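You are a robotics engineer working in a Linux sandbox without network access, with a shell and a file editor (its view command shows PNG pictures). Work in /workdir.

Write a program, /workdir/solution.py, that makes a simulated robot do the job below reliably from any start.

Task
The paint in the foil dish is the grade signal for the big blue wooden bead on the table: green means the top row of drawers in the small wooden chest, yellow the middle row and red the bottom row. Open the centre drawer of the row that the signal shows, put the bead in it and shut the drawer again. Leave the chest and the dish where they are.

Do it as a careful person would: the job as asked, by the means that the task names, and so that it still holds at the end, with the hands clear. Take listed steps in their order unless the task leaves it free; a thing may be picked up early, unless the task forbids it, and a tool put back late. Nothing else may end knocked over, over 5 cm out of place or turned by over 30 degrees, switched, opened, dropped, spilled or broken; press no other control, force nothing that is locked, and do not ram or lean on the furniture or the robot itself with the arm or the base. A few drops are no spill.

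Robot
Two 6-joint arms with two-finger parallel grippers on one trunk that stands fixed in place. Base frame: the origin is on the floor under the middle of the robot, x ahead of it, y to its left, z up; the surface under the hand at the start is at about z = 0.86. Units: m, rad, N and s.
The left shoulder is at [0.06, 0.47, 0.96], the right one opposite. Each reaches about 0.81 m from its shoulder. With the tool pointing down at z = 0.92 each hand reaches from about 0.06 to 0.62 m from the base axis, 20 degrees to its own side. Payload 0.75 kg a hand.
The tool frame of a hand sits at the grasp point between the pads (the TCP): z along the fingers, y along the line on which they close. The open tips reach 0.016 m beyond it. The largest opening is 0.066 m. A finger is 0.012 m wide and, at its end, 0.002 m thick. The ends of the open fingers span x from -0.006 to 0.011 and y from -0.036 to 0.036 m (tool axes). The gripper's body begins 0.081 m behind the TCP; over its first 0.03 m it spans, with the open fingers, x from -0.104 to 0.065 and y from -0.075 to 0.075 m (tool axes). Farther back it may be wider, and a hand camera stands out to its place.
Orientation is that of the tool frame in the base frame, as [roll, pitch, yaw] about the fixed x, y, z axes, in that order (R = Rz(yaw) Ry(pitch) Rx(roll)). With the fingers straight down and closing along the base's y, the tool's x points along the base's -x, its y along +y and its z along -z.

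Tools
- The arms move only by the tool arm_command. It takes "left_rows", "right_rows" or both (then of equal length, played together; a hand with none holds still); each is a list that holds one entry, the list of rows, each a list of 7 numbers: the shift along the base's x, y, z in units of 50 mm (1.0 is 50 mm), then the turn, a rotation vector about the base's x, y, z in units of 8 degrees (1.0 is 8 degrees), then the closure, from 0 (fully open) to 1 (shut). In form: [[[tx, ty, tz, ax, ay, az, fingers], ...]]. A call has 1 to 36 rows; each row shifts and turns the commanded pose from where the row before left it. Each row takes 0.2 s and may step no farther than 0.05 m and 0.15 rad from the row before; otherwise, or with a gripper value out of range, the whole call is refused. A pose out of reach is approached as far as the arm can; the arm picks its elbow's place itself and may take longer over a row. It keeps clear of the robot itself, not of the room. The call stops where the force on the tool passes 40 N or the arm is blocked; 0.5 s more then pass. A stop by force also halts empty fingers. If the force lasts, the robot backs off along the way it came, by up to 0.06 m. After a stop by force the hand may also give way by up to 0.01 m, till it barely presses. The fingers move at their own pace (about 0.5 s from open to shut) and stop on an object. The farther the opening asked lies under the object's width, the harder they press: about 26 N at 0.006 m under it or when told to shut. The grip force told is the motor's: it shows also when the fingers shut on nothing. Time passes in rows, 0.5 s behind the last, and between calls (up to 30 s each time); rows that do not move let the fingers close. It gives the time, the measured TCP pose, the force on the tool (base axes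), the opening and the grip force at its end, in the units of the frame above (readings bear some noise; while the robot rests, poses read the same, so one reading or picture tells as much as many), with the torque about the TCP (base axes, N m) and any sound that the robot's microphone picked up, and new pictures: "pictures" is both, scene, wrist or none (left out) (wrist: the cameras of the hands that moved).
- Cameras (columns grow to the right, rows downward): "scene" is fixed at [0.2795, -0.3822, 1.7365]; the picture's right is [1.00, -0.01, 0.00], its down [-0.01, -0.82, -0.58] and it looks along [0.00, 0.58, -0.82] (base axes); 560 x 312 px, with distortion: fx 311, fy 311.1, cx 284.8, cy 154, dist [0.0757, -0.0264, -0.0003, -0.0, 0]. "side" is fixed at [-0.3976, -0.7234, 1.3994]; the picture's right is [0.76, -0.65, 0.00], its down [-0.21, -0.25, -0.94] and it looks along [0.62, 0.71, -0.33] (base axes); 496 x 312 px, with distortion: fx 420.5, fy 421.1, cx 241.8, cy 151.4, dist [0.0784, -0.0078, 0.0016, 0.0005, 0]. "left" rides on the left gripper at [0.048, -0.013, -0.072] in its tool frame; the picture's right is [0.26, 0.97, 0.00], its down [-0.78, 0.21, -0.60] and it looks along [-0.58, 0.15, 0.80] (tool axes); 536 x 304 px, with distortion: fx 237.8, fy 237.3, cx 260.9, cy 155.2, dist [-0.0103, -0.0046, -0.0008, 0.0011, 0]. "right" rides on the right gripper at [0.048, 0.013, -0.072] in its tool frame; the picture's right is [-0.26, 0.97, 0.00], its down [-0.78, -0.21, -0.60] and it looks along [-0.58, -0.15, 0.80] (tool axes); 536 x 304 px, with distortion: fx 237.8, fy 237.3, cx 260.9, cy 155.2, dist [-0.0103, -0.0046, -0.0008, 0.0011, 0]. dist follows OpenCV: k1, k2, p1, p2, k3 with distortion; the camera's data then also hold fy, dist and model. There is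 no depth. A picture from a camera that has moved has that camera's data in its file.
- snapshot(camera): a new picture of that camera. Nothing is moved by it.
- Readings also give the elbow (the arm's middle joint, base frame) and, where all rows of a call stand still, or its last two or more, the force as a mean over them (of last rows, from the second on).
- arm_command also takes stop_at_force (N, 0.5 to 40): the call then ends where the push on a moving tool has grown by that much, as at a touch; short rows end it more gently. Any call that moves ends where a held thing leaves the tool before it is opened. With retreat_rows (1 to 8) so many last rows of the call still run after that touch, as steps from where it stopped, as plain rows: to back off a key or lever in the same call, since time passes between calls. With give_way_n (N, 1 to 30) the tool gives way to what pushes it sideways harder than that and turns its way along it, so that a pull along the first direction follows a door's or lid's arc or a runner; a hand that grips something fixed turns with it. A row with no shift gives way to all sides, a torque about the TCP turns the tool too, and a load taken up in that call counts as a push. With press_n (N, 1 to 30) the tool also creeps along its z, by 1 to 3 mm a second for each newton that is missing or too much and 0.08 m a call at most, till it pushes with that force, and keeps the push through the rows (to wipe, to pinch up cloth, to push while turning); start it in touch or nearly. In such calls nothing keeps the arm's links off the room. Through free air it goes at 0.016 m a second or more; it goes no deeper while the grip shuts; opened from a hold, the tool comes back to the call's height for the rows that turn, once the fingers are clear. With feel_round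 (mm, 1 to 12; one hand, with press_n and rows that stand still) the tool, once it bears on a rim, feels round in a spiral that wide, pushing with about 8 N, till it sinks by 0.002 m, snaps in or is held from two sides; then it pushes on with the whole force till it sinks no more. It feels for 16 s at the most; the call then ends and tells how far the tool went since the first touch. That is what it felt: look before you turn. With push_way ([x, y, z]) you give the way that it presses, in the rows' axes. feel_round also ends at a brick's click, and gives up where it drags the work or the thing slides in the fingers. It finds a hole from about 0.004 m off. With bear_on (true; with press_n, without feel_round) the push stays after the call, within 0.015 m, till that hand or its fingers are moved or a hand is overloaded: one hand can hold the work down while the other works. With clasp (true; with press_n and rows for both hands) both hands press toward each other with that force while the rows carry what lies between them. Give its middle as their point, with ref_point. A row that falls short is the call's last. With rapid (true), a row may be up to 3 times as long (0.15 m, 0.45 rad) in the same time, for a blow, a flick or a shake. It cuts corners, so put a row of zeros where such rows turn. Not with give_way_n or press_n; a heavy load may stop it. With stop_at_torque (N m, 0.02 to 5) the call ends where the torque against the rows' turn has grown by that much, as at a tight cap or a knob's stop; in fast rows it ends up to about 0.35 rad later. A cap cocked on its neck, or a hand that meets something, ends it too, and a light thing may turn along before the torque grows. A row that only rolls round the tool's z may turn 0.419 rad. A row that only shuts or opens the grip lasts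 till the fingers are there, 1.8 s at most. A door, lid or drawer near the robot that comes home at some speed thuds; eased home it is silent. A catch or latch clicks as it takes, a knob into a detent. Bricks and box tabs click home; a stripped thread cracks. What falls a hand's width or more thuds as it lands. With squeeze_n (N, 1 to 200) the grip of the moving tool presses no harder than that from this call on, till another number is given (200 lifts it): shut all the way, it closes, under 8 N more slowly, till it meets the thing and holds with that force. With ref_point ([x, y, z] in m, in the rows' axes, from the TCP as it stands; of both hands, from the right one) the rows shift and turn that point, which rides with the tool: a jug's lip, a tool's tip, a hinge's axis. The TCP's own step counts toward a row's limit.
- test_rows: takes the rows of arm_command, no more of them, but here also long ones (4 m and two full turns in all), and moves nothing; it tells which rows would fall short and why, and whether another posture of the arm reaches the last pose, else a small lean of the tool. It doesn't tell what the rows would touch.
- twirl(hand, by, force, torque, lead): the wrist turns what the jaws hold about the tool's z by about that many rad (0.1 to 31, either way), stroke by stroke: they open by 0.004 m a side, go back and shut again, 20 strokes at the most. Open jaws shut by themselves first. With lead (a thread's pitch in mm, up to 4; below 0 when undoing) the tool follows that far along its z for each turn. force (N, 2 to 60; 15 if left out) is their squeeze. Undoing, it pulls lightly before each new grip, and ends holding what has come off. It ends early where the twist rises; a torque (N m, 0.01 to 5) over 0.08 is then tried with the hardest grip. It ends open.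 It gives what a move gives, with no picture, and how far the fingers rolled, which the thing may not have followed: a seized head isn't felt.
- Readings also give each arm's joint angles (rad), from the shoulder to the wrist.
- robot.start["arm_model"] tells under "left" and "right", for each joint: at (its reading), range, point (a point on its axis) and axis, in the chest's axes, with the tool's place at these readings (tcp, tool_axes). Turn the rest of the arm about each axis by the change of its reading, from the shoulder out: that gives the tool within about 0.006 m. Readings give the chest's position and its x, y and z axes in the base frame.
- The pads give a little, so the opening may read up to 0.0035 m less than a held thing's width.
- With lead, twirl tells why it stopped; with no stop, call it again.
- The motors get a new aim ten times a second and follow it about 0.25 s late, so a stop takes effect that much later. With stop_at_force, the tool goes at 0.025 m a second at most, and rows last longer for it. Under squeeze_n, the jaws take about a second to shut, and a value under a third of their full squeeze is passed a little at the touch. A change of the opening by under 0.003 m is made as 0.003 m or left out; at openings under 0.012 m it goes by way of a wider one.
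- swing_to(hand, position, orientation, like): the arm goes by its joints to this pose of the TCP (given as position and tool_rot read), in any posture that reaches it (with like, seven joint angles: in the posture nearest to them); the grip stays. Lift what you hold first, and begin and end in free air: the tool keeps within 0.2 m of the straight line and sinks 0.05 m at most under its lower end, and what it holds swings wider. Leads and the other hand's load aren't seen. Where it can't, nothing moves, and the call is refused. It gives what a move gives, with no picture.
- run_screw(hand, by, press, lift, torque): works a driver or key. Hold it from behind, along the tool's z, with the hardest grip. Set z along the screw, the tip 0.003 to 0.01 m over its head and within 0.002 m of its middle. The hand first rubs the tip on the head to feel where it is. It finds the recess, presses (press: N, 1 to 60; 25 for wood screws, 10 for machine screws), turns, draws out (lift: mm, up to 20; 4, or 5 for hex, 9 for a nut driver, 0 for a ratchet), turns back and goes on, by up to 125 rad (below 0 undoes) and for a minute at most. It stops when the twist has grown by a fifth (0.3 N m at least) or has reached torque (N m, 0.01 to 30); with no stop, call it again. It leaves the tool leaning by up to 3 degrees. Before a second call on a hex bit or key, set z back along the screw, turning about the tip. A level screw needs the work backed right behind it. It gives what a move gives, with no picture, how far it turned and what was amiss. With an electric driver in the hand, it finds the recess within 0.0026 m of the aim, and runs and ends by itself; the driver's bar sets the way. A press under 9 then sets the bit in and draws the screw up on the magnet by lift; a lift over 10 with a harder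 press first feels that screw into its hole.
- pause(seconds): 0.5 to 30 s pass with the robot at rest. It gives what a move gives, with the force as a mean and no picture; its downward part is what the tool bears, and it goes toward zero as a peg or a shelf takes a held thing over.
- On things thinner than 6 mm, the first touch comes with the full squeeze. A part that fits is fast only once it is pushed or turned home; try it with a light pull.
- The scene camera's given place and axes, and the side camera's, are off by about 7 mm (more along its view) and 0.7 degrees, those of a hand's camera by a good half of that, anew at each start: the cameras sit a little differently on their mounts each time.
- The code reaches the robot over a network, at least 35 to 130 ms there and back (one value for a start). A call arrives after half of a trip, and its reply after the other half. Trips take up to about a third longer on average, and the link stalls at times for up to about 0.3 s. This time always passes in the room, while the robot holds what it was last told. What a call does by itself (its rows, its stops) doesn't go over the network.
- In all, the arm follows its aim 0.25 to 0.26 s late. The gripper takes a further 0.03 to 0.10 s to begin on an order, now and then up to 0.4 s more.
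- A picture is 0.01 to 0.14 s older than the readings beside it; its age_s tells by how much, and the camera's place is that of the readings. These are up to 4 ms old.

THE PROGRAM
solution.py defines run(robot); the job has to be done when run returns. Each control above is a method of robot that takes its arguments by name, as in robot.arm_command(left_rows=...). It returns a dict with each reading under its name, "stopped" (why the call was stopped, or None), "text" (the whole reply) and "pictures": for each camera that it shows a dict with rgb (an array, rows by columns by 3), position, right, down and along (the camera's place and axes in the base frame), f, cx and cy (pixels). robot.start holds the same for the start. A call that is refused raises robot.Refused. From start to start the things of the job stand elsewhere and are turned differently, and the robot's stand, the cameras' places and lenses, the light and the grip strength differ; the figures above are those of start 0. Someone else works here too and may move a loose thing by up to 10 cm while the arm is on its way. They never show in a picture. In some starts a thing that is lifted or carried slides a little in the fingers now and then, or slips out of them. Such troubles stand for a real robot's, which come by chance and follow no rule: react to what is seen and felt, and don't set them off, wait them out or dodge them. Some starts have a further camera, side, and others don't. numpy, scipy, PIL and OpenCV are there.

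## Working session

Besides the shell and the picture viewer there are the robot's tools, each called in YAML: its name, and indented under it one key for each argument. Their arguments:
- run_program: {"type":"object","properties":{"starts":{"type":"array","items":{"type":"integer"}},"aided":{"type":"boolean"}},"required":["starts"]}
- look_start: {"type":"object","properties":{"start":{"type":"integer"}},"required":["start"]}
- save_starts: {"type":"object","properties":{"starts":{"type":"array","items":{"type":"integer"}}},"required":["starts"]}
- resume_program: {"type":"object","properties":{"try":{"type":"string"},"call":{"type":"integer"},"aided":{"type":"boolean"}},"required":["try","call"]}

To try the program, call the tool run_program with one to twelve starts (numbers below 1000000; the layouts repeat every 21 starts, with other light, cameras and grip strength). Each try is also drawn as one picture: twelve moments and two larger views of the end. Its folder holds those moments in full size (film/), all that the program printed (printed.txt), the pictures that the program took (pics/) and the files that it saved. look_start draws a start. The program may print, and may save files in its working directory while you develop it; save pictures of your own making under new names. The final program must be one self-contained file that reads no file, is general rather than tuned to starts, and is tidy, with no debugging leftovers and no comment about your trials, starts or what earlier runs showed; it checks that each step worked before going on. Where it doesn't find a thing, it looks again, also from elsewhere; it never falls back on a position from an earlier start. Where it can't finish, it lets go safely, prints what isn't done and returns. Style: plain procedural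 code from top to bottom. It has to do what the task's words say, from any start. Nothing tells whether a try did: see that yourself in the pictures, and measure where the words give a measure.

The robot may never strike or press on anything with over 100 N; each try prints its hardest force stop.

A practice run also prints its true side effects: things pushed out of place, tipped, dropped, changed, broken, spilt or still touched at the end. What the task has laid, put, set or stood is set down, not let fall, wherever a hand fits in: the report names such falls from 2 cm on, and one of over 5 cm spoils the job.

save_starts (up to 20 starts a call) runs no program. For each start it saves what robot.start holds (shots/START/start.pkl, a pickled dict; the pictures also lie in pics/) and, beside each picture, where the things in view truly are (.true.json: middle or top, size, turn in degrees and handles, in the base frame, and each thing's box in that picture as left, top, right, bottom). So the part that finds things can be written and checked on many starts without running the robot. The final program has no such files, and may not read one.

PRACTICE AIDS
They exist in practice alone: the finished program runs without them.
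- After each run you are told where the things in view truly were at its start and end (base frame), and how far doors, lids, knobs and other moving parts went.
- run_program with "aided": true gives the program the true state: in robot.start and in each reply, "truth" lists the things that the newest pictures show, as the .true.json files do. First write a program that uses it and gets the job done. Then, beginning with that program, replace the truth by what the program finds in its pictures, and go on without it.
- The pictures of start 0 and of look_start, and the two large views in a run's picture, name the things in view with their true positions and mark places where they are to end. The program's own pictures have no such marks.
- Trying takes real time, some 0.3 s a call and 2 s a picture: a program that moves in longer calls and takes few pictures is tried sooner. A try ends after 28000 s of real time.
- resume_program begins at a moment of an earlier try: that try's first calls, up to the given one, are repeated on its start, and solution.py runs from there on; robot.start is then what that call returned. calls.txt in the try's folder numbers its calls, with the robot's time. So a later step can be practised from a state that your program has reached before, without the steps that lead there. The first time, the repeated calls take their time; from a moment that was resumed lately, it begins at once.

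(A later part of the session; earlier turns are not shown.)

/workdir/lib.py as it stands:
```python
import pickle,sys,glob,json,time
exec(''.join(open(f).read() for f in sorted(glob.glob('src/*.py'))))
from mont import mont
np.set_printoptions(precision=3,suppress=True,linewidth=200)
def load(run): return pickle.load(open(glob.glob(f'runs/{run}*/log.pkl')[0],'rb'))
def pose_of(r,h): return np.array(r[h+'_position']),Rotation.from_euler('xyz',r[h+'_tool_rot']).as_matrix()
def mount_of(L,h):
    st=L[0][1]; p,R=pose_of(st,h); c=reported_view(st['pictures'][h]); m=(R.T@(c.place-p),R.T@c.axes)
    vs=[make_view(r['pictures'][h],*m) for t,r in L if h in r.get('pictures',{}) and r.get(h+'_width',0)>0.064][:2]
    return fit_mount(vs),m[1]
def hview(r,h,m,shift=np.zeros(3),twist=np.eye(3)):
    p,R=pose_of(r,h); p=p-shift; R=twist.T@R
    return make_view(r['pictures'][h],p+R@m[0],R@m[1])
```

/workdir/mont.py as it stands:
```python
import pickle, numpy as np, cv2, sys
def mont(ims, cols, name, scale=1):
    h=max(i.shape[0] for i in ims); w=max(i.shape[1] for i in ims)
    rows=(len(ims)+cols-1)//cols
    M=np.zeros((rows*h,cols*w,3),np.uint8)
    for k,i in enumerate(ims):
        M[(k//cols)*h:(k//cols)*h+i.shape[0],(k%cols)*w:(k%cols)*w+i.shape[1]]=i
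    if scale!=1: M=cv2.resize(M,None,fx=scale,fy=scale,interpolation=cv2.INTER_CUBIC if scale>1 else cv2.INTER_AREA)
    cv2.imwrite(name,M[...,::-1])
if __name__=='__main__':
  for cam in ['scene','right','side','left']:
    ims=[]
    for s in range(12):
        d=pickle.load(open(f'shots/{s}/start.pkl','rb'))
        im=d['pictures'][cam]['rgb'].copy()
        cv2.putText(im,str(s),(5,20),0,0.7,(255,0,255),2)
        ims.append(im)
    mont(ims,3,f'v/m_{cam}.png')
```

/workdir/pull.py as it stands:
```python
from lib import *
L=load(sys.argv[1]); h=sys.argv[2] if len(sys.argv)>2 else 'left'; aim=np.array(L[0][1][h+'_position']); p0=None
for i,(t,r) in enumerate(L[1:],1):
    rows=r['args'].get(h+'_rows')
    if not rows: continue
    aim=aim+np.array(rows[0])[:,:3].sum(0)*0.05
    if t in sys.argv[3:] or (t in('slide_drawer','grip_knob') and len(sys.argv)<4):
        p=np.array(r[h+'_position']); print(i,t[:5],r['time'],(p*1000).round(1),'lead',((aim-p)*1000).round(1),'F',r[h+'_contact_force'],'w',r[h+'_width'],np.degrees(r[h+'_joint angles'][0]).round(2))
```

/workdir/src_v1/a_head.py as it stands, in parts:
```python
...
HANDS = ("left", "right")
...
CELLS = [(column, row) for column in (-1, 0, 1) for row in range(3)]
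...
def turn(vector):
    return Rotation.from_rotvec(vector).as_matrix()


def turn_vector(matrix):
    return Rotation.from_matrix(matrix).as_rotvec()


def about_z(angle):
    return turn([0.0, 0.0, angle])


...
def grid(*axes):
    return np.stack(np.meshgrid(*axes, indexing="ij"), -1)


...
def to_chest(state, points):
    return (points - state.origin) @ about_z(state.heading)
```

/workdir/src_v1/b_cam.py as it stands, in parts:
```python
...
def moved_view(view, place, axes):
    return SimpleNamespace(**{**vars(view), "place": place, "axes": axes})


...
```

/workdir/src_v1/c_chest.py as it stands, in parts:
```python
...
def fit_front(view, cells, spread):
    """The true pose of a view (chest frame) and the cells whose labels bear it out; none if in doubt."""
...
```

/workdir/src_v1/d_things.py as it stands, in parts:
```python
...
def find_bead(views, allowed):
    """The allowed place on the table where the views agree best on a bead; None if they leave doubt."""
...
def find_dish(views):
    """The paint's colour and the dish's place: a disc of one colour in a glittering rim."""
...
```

View /workdir/v/t18.png

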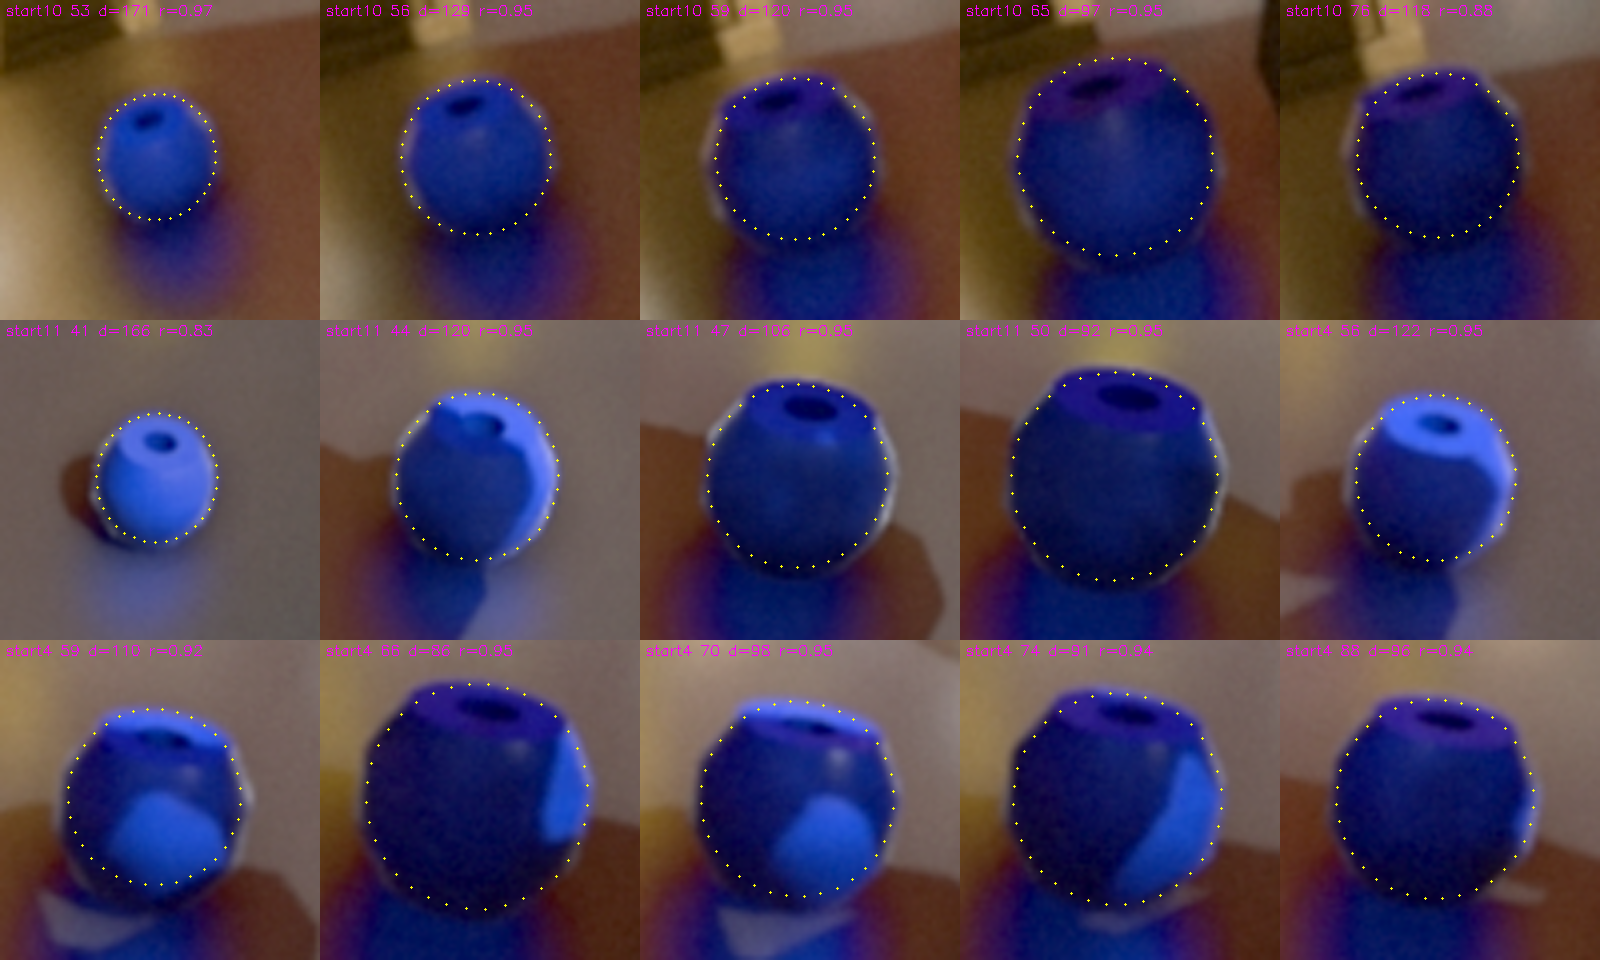

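```bash
cd /workdir; cat > t19.py <<'E'
from lib import *
import os
for d in sorted(glob.glob('runs/'+sys.argv[1]+'*')):
    L=load(os.path.basename(d))
    for h in HANDS:
        aim=np.array(L[0][1][h+'_position']); out=[]
        for i,(t,r) in enumerate(L[1:],1):
            rows=r['args'].get(h+'_rows')
            if not rows: continue
            aim=aim+np.array(rows[0])[:,:3].sum(0)*0.05
            p=np.array(r[h+'_position'])
            if r['stopped'] or 'out of reach' in r['text']: aim=p
            if t!='slide_drawer': out.append(np.r_[(aim-p)*1000,r[h+'_contact_force']])
        o=np.array(out); 
        if len(o)>10: print(d[5:],h,len(o),'lead min',o[:,:3].min(0).round(),'max',o[:,:3].max(0).round(),'hor',np.hypot(o[:,0],o[:,1]).max().round(),'F',o[:,3:].min(0).round(),o[:,3:].max(0).round())
E
python t19.py 008; python pull.py 008_start4 left pick_bead let_go_at | sed -n 1,60p | cut -c1-100
```

```text
008_start10 left 31 lead min [ -2. -10.  -6.] max [ 6.  1. 24.] hor 10.0 F [-16. -25. -12.] [12. 27. 11.]
008_start10 right 207 lead min [ -2. -11. -19.] max [ 9.  6. 14.] hor 12.0 F [-17. -11. -10.] [ 9. 13. 21.]
008_start11 left 80 lead min [-4. -9. -7.] max [ 6.  4. 28.] hor 10.0 F [-15. -24. -13.] [12. 28. 11.]
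008_start11 right 28 lead min [-3. -1. -7.] max [2. 8. 0.] hor 8.0 F [ -6. -16. -15.] [ 8. 10. 12.]
008_start4 left 120 lead min [-2. -4. -3.] max [ 7.  6. 31.] hor 7.0 F [-13. -27. -14.] [12. 27. 11.]
008_start4 right 28 lead min [-1. -3. -6.] max [ 5.  6. -1.] hor 8.0 F [ -7. -16. -15.] [ 8. 11. 11.]
008_start6 left 62 lead min [-3. -9. -6.] max [ 5.  1. 23.] hor 9.0 F [-15. -22. -10.] [13. 25.  9.]
008_start8 left 89 lead min [-4. -7. -9.] max [ 9.  3. 27.] hor 9.0 F [-16. -28. -15.] [17. 33. 15.]
008_start8 right 28 lead min [-2. -3. -4.] max [3. 7. 0.] hor 7.0 F [ -7. -15. -13.] [10. 11. 10.]
008_start9 left 71 lead min [-8. -9. -6.] max [ 6.  2. 23.] hor 10.0 F [-17. -34. -13.] [14. 33. 12.]
40 pick_ 70.2 [ 389.9   27.6 1043.7] lead [ 3.4 -1.8  4.8] F [-2.4, 3.0, 1.8] w 0.0457 61.88
41 pick_ 73.4 [ 298.9 -111.5  937.1] lead [ 1.8 -1.9  1.7] F [0.2, -2.7, 5.4] w 0.0457 77.81
42 pick_ 74.2 [ 298.8 -112.   936. ] lead [ 1.9 -1.4  2.8] F [0.6, -2.9, 5.0] w 0.0457 77.81
43 pick_ 75.2 [ 292.7 -107.1  928. ] lead [ 1.5 -2.5 28.3] F [5.0, -21.9, -4.7] w 0.0457 78.32
44 pick_ 77.4 [ 286.6 -126.4  915.3] lead [ 4.1 -2.3 29. ] F [5.8, -23.3, -1.8] w 0.0457 72.02
45 pick_ 78.2 [ 286.2 -126.4  915.3] lead [ 4.5 -2.3 29. ] F [6.5, -19.7, -3.9] w 0.0457 72.02
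46 pick_ 79.0 [ 286.2 -126.3  915.4] lead [ 4.5 -2.4 28.9] F [4.8, -18.7, -3.5] w 0.0457 72.02
47 pick_ 79.7 [ 286.2 -126.3  915.6] lead [ 4.5 -2.4 28.7] F [4.9, -16.7, -3.5] w 0.0457 72.02
48 pick_ 80.5 [ 286.2 -126.2  915.8] lead [ 4.5 -2.5 28.5] F [4.4, -17.6, -2.9] w 0.0457 72.02
49 pick_ 81.3 [ 286.2 -126.2  915.9] lead [ 4.5 -2.5 28.4] F [4.7, -16.8, -3.9] w 0.0457 72.02
50 pick_ 82.1 [ 286.2 -126.1  916. ] lead [ 4.5 -2.6 28.3] F [3.9, -16.2, -2.6] w 0.0457 72.02
51 pick_ 83.1 [ 284.4 -119.9  938.1] lead [ 1.4 -0.2 27.3] F [7.2, -20.1, -1.8] w 0.0457 72.02
52 pick_ 84.1 [ 292.8 -124.7  934.1] lead [ 4.6 -3.6  8.6] F [-7.3, 17.6, -0.5] w 0.0457 71.28
53 pick_ 84.9 [ 293.2 -125.4  934.3] lead [ 4.2 -2.9  8.4] F [-7.0, 16.5, 1.0] w 0.0457 71.28
54 pick_ 86.3 [ 309.  -151.   911.6] lead [ 5.5 -3.1  8.6] F [-8.5, 21.6, 0.1] w 0.0457 70.59
55 pick_ 87.1 [ 312.6 -155.5  908.1] lead [ 5.6 -2.6  8.9] F [-8.3, 23.2, -0.8] w 0.0457 70.42
56 pick_ 87.8 [ 312.9 -155.6  908.2] lead [ 5.3 -2.5  8.8] F [-7.4, 20.4, 0.7] w 0.0457 70.42
57 pick_ 88.8 [ 319.6 -164.   892.8] lead [ 5.2 -3.2  8.6] F [-8.5, 23.2, 0.5] w 0.0457 70.02
58 pick_ 89.6 [ 320.7 -166.7  890. ] lead [ 5.1 -2.4  8.9] F [-9.5, 23.6, 0.3] w 0.0457 70.02
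59 pick_ 90.4 [ 320.9 -166.8  890. ] lead [ 4.9 -2.3  8.9] F [-8.3, 22.9, 1.1] w 0.0457 70.02
60 pick_ 91.4 [ 326.7 -174.6  881.8] lead [ 5.5 -2.7  8.5] F [-9.2, 25.7, 1.1] w 0.0457 69.67
61 pick_ 92.2 [ 328.1 -176.2  881.8] lead [ 5.7 -2.6  7. ] F [-10.2, 26.2, 1.4] w 0.0457 69.61
62 pick_ 92.9 [ 328.2 -176.3  881.8] lead [ 6.  -2.7  5.4] F [-9.7, 20.6, 4.3] w 0.0457 69.61
63 pick_ 93.7 [ 328.6 -177.2  881.8] lead [ 5.8 -1.9  3.8] F [-10.5, 24.3, 5.2] w 0.0457 69.61
64 pick_ 94.5 [ 329.  -177.8  881.9] lead [ 5.4 -0.6  2.1] F [1.1, -5.4, 5.1] w 0.0457 69.5
65 pick_ 95.2 [ 329.2 -178.3  881.8] lead [4.8 1.1 0.5] F [2.6, -14.1, 10.4] w 0.0457 69.5
66 pick_ 96.0 [ 329.2 -178.3  881.8] lead [4.8 1.1 0.5] F [2.2, -12.0, 10.7] w 0.0457 69.5
67 pick_ 96.8 [ 327.1 -174.2  881.8] lead [2.4 3.9 0.4] F [10.4, -26.8, 6.2] w 0.0457 69.5
68 pick_ 97.6 [ 325.3 -170.7  881.9] lead [1.4 3.8 0.1] F [10.6, -26.7, 6.0] w 0.0457 69.61
69 pick_ 98.3 [ 324.6 -169.1  881.8] lead [ 0.9  2.7 -0.1] F [10.0, -26.3, 6.1] w 0.0457 69.61
70 pick_ 99.1 [ 324.6 -169.   881.8] lead [ 0.9  2.6 -0.1] F [10.1, -25.2, 6.8] w 0.0457 69.61
71 pick_ 99.9 [ 324.7 -168.2  881.8] lead [ 1.4 -2.3 -0.8] F [-8.4, 22.3, 5.1] w 0.0457 69.61
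72 pick_ 100.7 [ 325.5 -171.6  881.9] lead [ 1.1 -3.6 -1.5] F [-8.3, 25.3, 7.1] w 0.046 69.67
73 pick_ 101.4 [ 326.  -173.7  881.7] lead [ 0.4 -3.3 -2.1] F [-9.1, 26.7, 7.0] w 0.046 69.79
74 pick_ 102.2 [ 326.  -173.9  881.7] lead [ 0.4 -3.1 -2.1] F [-8.0, 24.6, 7.6] w 0.046 69.79
75 pick_ 103.0 [ 325.7 -173.9  881.6] lead [-1.2 -0.3 -2.3] F [7.0, -16.3, 10.1] w 0.046 69.79
76 pick_ 103.8 [ 324.7 -173.4  881.8] lead [-1.9  2.  -2.8] F [11.5, -26.4, 6.7] w 0.0457 69.79
77 pick_ 104.5 [ 323.8 -171.6  881.8] lead [-1.8  2.6 -3.2] F [11.4, -26.9, 7.0] w 0.0457 69.9
78 pick_ 106.3 [ 294.  -120.6  919.1] lead [ 1.7 -2.  28.8] F [7.0, -20.2, -4.3] w 0.0457 70.99
79 pick_ 107.7 [ 286.6 -125.5  932.5] lead [ 2.5 -4.3  7.8] F [-3.8, 19.6, 0.0] w 0.0457 74.43
80 pick_ 108.5 [ 286.2 -125.9  932.7] lead [ 2.9 -3.9  7.6] F [-4.4, 18.1, 0.4] w 0.0457 74.48
81 pick_ 110.1 [ 302.9 -155.2  910.2] lead [ 4.3 -3.6  8.7] F [-6.6, 22.6, -0.2] w 0.0457 73.63
82 pick_ 110.8 [ 307.  -159.3  907.4] lead [ 4.1 -3.5  9.2] F [-6.9, 23.7, -0.5] w 0.0457 73.28
83 pick_ 111.6 [ 307.2 -159.7  907.6] lead [ 3.9 -3.1  9. ] F [-7.2, 23.2, -1.1] w 0.0457 73.28
84 pick_ 112.8 [ 318.2 -169.8  890.5] lead [ 5.6 -3.8  9.5] F [-6.9, 25.5, 1.0] w 0.0457 72.48
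85 pick_ 113.6 [ 322.1 -172.1  889. ] lead [ 5.  -3.7  9. ] F [-8.0, 26.8, 1.3] w 0.0457 72.19
86 pick_ 114.3 [ 322.2 -172.2  889.1] lead [ 4.9 -3.6  8.9] F [-8.7, 25.0, -0.1] w 0.0457 72.19
87 pick_ 115.1 [ 322.2 -172.3  882.9] lead [ 5.5 -3.8  9.4] F [-7.5, 23.7, 3.2] w 0.0457 72.19
88 pick_ 115.9 [ 322.3 -172.5  882.9] lead [ 5.4 -3.6  9.4] F [-7.5, 22.9, 3.5] w 0.0457 72.19
89 pick_ 117.1 [ 322.3 -172.8  883. ] lead [ 5.4 -3.3  9.3] F [-7.8, 23.6, 2.0] w 0.0185 72.19
90 pick_ 118.9 [ 293.7 -134.2  930.2] lead [ 0.5 -1.4 30.5] F [6.5, -22.8, -3.9] w 0.0185 74.03
91 let_g 122.7 [ 389.2   25.6 1078.6] lead [4.9 0.4 0.6] F [0.9, -2.9, 6.1] w 0.0185 62.8
92 let_g 123.8 [ 394.2   24.7 1045.2] lead [3.7 2.8 8.6] F [4.9, -10.3, 5.8] w 0.0182 62.28
93 let_g 124.6 [ 394.3   25.2 1043.6] lead [ 3.1  4.5 13.1] F [6.3, -13.6, 6.2] w 0.0182 62.28
94 let_g 125.4 [ 394.    26.6 1043.1] lead [ 2.8  4.9 18. ] F [2.9, -7.8, -1.8] w 0.0182 62.28
95 let_g 126.5 [ 394.4   27.9 1041.4] lead [ 2.4  3.6 19.7] F [0.6, -1.1, -2.8] w 0.0323 62.11
96 let_g 127.3 [ 392.9   29.6 1042.2] lead [ 1.1  2.  25.2] F [-0.2, 2.6, -7.6] w 0.0323 62.22
```

```bash
cd /workdir; cat > t20.py <<'E'
from lib import *
import os
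import matplotlib; matplotlib.use('Agg'); import matplotlib.pyplot as plt
runs=sys.argv[1:]
fig,ax=plt.subplots(len(runs),6,figsize=(18,3*len(runs)),squeeze=False)
for k,run in enumerate(runs):
    run,h=run.split(':')
    L=load(run); M=L[0][1]['arm_model'][h]
    if k==0: print(str(M)[:1500])
    J=M['joints']
    def jac(q):
        T=np.eye(3); t=np.zeros(3); cols=[]
        for j,a in zip(J,q):
            axis=T@np.array(j['axis']); pt=T@np.array(j['point'])+t; cols.append((axis,pt))
            R=turn(axis*(a-j['at'])); T=R@T; t=R@(t-pt)+pt
        p=T@np.array(M['tcp'])+t
        return np.array([np.r_[np.cross(a,p-pt),a] for a,pt in cols]).T
    aim,A=pose_of(L[0][1],h); D=[]; q0=np.array(L[0][1][h+'_joint angles'])
    for i,(t,r) in enumerate(L[1:],1):
        rows=r['args'].get(h+'_rows')
        if not rows: continue
        for row in rows[0]: aim=aim+np.array(row[:3])*0.05; A=turn(np.radians(8)*np.array(row[3:6]))@A
        p,R=pose_of(r,h); q=np.array(r[h+'_joint angles'])
        Jm=jac(q); use=[0,1,3,4,5,6] if len(q)==7 else range(6)
        dq=np.linalg.solve(Jm[:,use],np.r_[aim-p,turn_vector(A@R.T)])
        D.append(np.r_[np.degrees(dq),np.degrees(q-q0)[use],t=='slide_drawer']); q0=q
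    D=np.array(D)
    for j in range(6):
        ax[k,j].scatter(np.arcsinh(D[:,6+j]*3),D[:,j],c=D[:,12],s=8,cmap='coolwarm'); ax[k,j].grid(); ax[k,j].set_title(f'{run[4:]} j{j}')
plt.tight_layout(); plt.savefig('v/t20.png',dpi=75)
E
python t20.py 008_start4:left 008_start8:left 008_start9:left 008_start10:right
```

```text
Traceback (most recent call last):
  File "/workdir/t20.py", line 3, in <module>
    import matplotlib; matplotlib.use('Agg'); import matplotlib.pyplot as plt
    ^^^^^^^^^^^^^^^^^
ModuleNotFoundError: No module named 'matplotlib'
```

```bash
cd /workdir; cat > plot.py <<'E'
import cv2,numpy as np
def scatter(x,y,c=None,title='',xr=None,yr=None,w=300,h=230):
    im=np.full((h,w,3),255,np.uint8); xr=xr or (x.min(),x.max()); yr=yr or (y.min(),y.max())
    X=lambda v:int(20+(w-30)*(v-xr[0])/(xr[1]-xr[0]+1e-9)); Y=lambda v:int(h-10-(h-30)*(v-yr[0])/(yr[1]-yr[0]+1e-9))
    cv2.line(im,(X(0),0),(X(0),h),(200,200,200)); cv2.line(im,(0,Y(0)),(w,Y(0)),(200,200,200))
    for i in range(len(x)): cv2.circle(im,(X(x[i]),Y(y[i])),2,(220,0,0) if c is not None and c[i] else (0,0,200),-1)
    cv2.putText(im,f'{title} [{yr[0]:.2f},{yr[1]:.2f}]',(3,12),0,0.45,(0,0,0),1); cv2.rectangle(im,(0,0),(w-1,h-1),(0,0,0)); return im
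E
sed -i '/matplotlib/d;/plt.subplots/d;/plt.tight/d;/ax\[k,j\]/d' t20.py; sed -i 's/^runs=sys.argv\[1:\]/runs=sys.argv[1:]; from plot import scatter; ims=[]/' t20.py
cat >> t20.py <<'E'
        ims.append(scatter(np.arcsinh(D[:,6+j]*3),D[:,j],D[:,12],f'{run[4:]} j{j}',xr=(-6,6),w=260))
mont(ims,6,'v/t20.png')
E
python t20.py 008_start4:left 008_start8:left 008_start9:left 008_start10:right
```

```text
{'at': [-0.00227, -0.32079, 0.0, 1.52524, 0.00035, 1.94499, -0.00471], 'range': [[-3.05433, 3.05433], [-1.81514, 1.22173], [0.0, 0.0], [0.03491, 3.10669], [-3.05433, 3.05433], [-1.8326, 2.19911], [-3.05433, 3.05433]], 'point': [[0.06, 0.47, -0.048], [0.06, 0.47, 0.0], [0.06, 0.47, 0.0], [0.0219, 0.4699, 0.3035], [0.2086, 0.4703, 0.3751], [0.302, 0.4705, 0.4109], [0.3012, 0.4705, 0.3062]], 'axis': [[0.0, 0.0, -1.0], [-0.0022, 1.0, 0.0], [0.0, 0.0, 0.0], [-0.0022, 1.0, 0.0], [-0.9337, -0.0021, -0.3582], [-0.0021, 1.0, -0.0003], [0.0079, 0.0004, 1.0]], 'slides': [False, False, False, False, False, False, False], 'tcp': [0.3005, 0.4705, 0.2112], 'tool_axes': [[-1.0, 0.0018, 0.0071], [0.0018, 1.0, -0.0004], [-0.0071, -0.0004, -1.0]]}Traceback (most recent call last):
  File "/workdir/t20.py", line 8, in <module>
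    J=M['joints']
      ~^^^^^^^^^^
KeyError: 'joints'
```

```bash
cd /workdir; sed -i "s/J=M\['joints'\]/J=[dict(at=a,point=p,axis=x) for a,p,x in zip(M['at'],M['point'],M['axis'])]/; /print(str(M)/d" t20.py; python t20.py 008_start4:left 008_start8:left 008_start9:left 008_start10:right
```

```text
(no output)
```

View /workdir/v/t20.png

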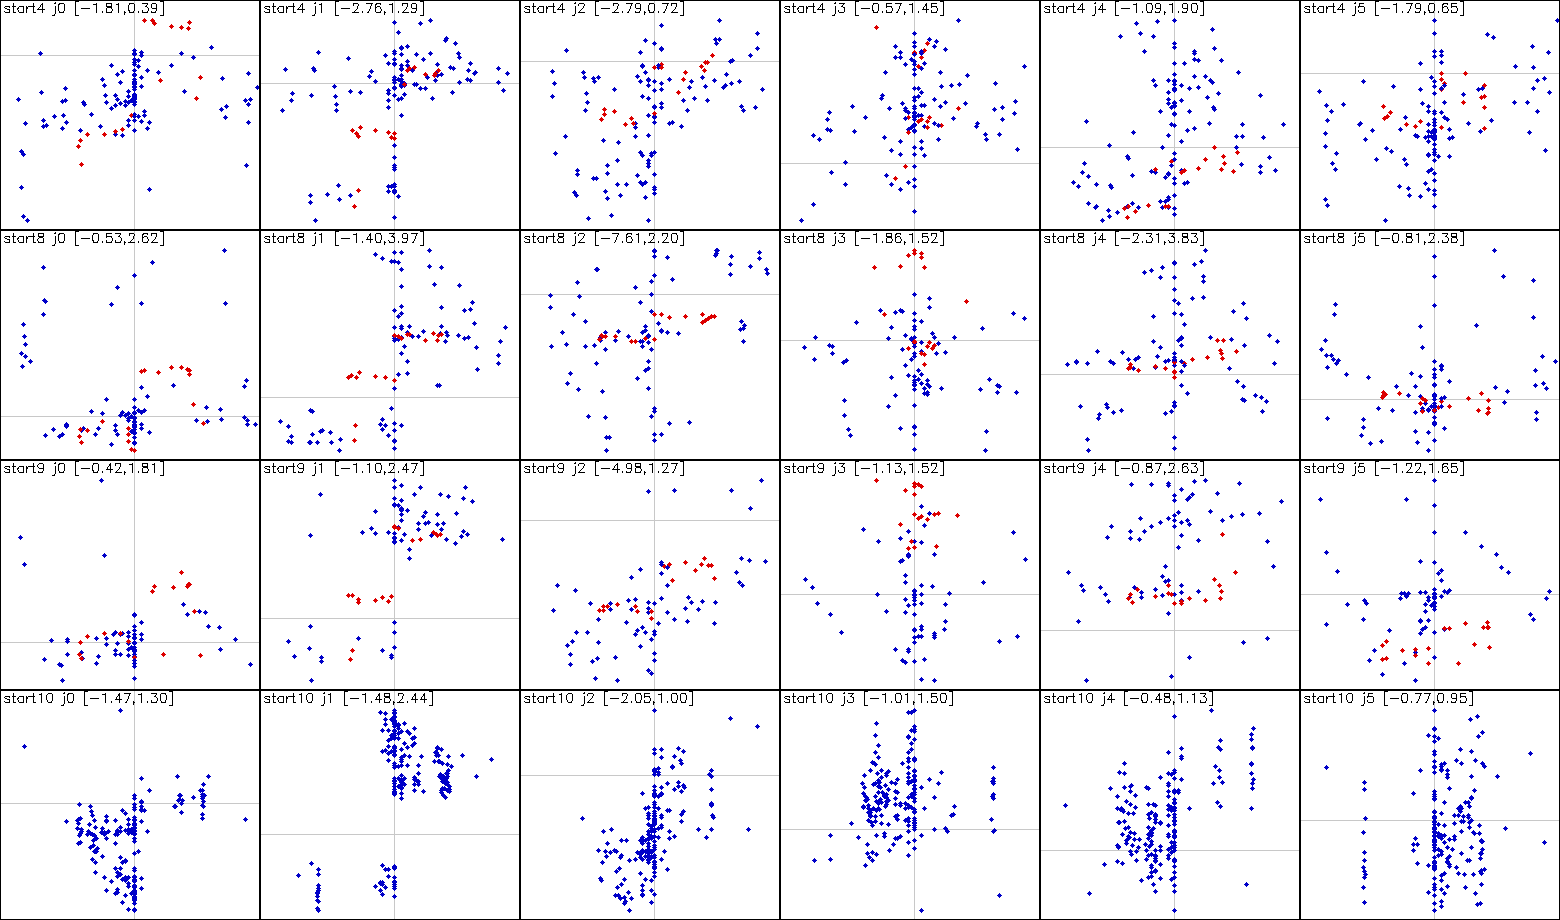

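```bash
cd /workdir; cat > t21.py <<'E'
from lib import *
import os,re
for d in sorted(glob.glob('runs/00[78]*')):
    L=load(os.path.basename(d)); tr=open(d+'/trace.txt').read().split('\n')
    print(d[5:],tr[1][13:]); l=[l for l in tr if '-> face_chest' in l][0]; print('   ',l)
    n=list(map(float,re.findall(r'-?\d+\.\d*',l))); st=SimpleNamespace(origin=np.array(n[:3])/1000,heading=np.radians(n[3]))
    for i,(t,r) in enumerate(L[1:11],1):
        for h in HANDS:
            if h in r.get('pictures',{}):
                v=hview(r,h,mount_of(L,h)); t0=time.time()
                f,cells=fit_front(moved_view(v,to_chest(st,v.place),about_z(-st.heading)@v.axes),CELLS,0.07)
                w=moved_view(f,f.place+[0.465,0.04,0.86],f.axes); dish=find_dish([w]); b=find_bead([w],within_reach)
                print('     ',i,h,len(cells),f.n,dish and (dish[1]*1000).round(),None if b is None else (b*1000).round(),round(time.time()-t0,1))
E
python t21.py
```

```text
007_start5  chest [485.4  37.8 860. ] -6.0 dish [ 352. -342.  870.] bead [ 337.8 -164.6  868. ]
     12 -> face_chest chest [462.3  31.  860. ] -1.0
      2 left 4 (111, 22) None None 1.4
      5 right 0 (38, 11) [ 352. -342.  870.] [ 339. -161.  868.] 1.3
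      7 left 0 (24, 5) None None 1.4
      8 right 0 (20, 0) None [ 375. -106.  868.] 1.3
008_start10  chest [495.  30. 860.] 0.0 dish [ 356. -350.  870.] bead [ 344.1 -167.9  868. ]
     12 -> face_chest chest [462.8  29.8 860. ] -2.3
      2 left 4 (94, 14) None None 1.3
      5 right 0 (54, 5) None [ 393. -134.  868.] 1.4
      7 left 0 (15, 7) None None 1.4
      8 right 0 (34, 3) None None 1.3
008_start11  chest [465.  20. 860.] 0.0 dish [ 344. -350.  870.] bead [ 336.  -166.9  868. ]
     12 -> face_chest chest [464.4  33.8 860. ] -1.3
      2 left 4 (102, 10) None None 1.3
      5 right 2 (62, 8) None [ 388. -135.  868.] 1.3
      7 left 0 (22, 8) None None 1.4
      8 right 0 (36, 1) None [ 372. -116.  868.] 1.3
008_start4  chest [485.  30. 860.] 0.0 dish [ 360. -346.  870.] bead [ 349.1 -160.8  868. ]
     12 -> face_chest chest [456.1  10.8 860. ] -4.1
      2 left 3 (82, 7) None None 1.2
      5 right 0 (54, 6) [ 420. -306.  870.] [ 397. -125.  868.] 1.4
      7 left 0 (18, 0) None None 1.4
      8 right 0 (37, 3) None [ 374. -124.  868.] 1.1
008_start6  chest [485.  10. 860.] 0.0 dish [ 348. -350.  870.] bead [ 339.5 -169.7  868. ]
     12 -> face_chest chest [469.7  33.  860. ] -2.1
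      2 left 6 (144, 18) None None 1.2
      5 right 0 (57, 7) None None 1.3
      7 left 0 (37, 11) None None 1.2
      8 right 0 (22, 0) None None 1.3
008_start8  chest [515.4  27.8 860. ] -6.0 dish [ 352. -350.  870.] bead [ 348.8 -171.1  868. ]
     12 -> face_chest chest [473.1  48.5 860. ] 0.7
      2 left 4 (97, 13) None None 1.2
      5 right 0 (50, 7) None [ 384. -147.  868.] 1.1
      7 left 0 (24, 6) None None 1.3
      8 right 0 (9, 11) [ 412. -298.  870.] [ 382. -112.  868.] 1.3
008_start9  chest [465.  30. 860.] 0.0 dish [ 356. -342.  870.] bead [ 341.6 -158.9  868. ]
     12 -> face_chest chest [464.6  42.6 860. ] 0.6
      2 left 4 (101, 15) None None 1.2
      5 right 0 (31, 7) None [389. -98. 868.] 1.4
      7 left 0 (16, 5) None None 1.4
      8 right 0 (6, 1) [ 324. -330.  870.] [ 331. -143.  868.] 1.3
```

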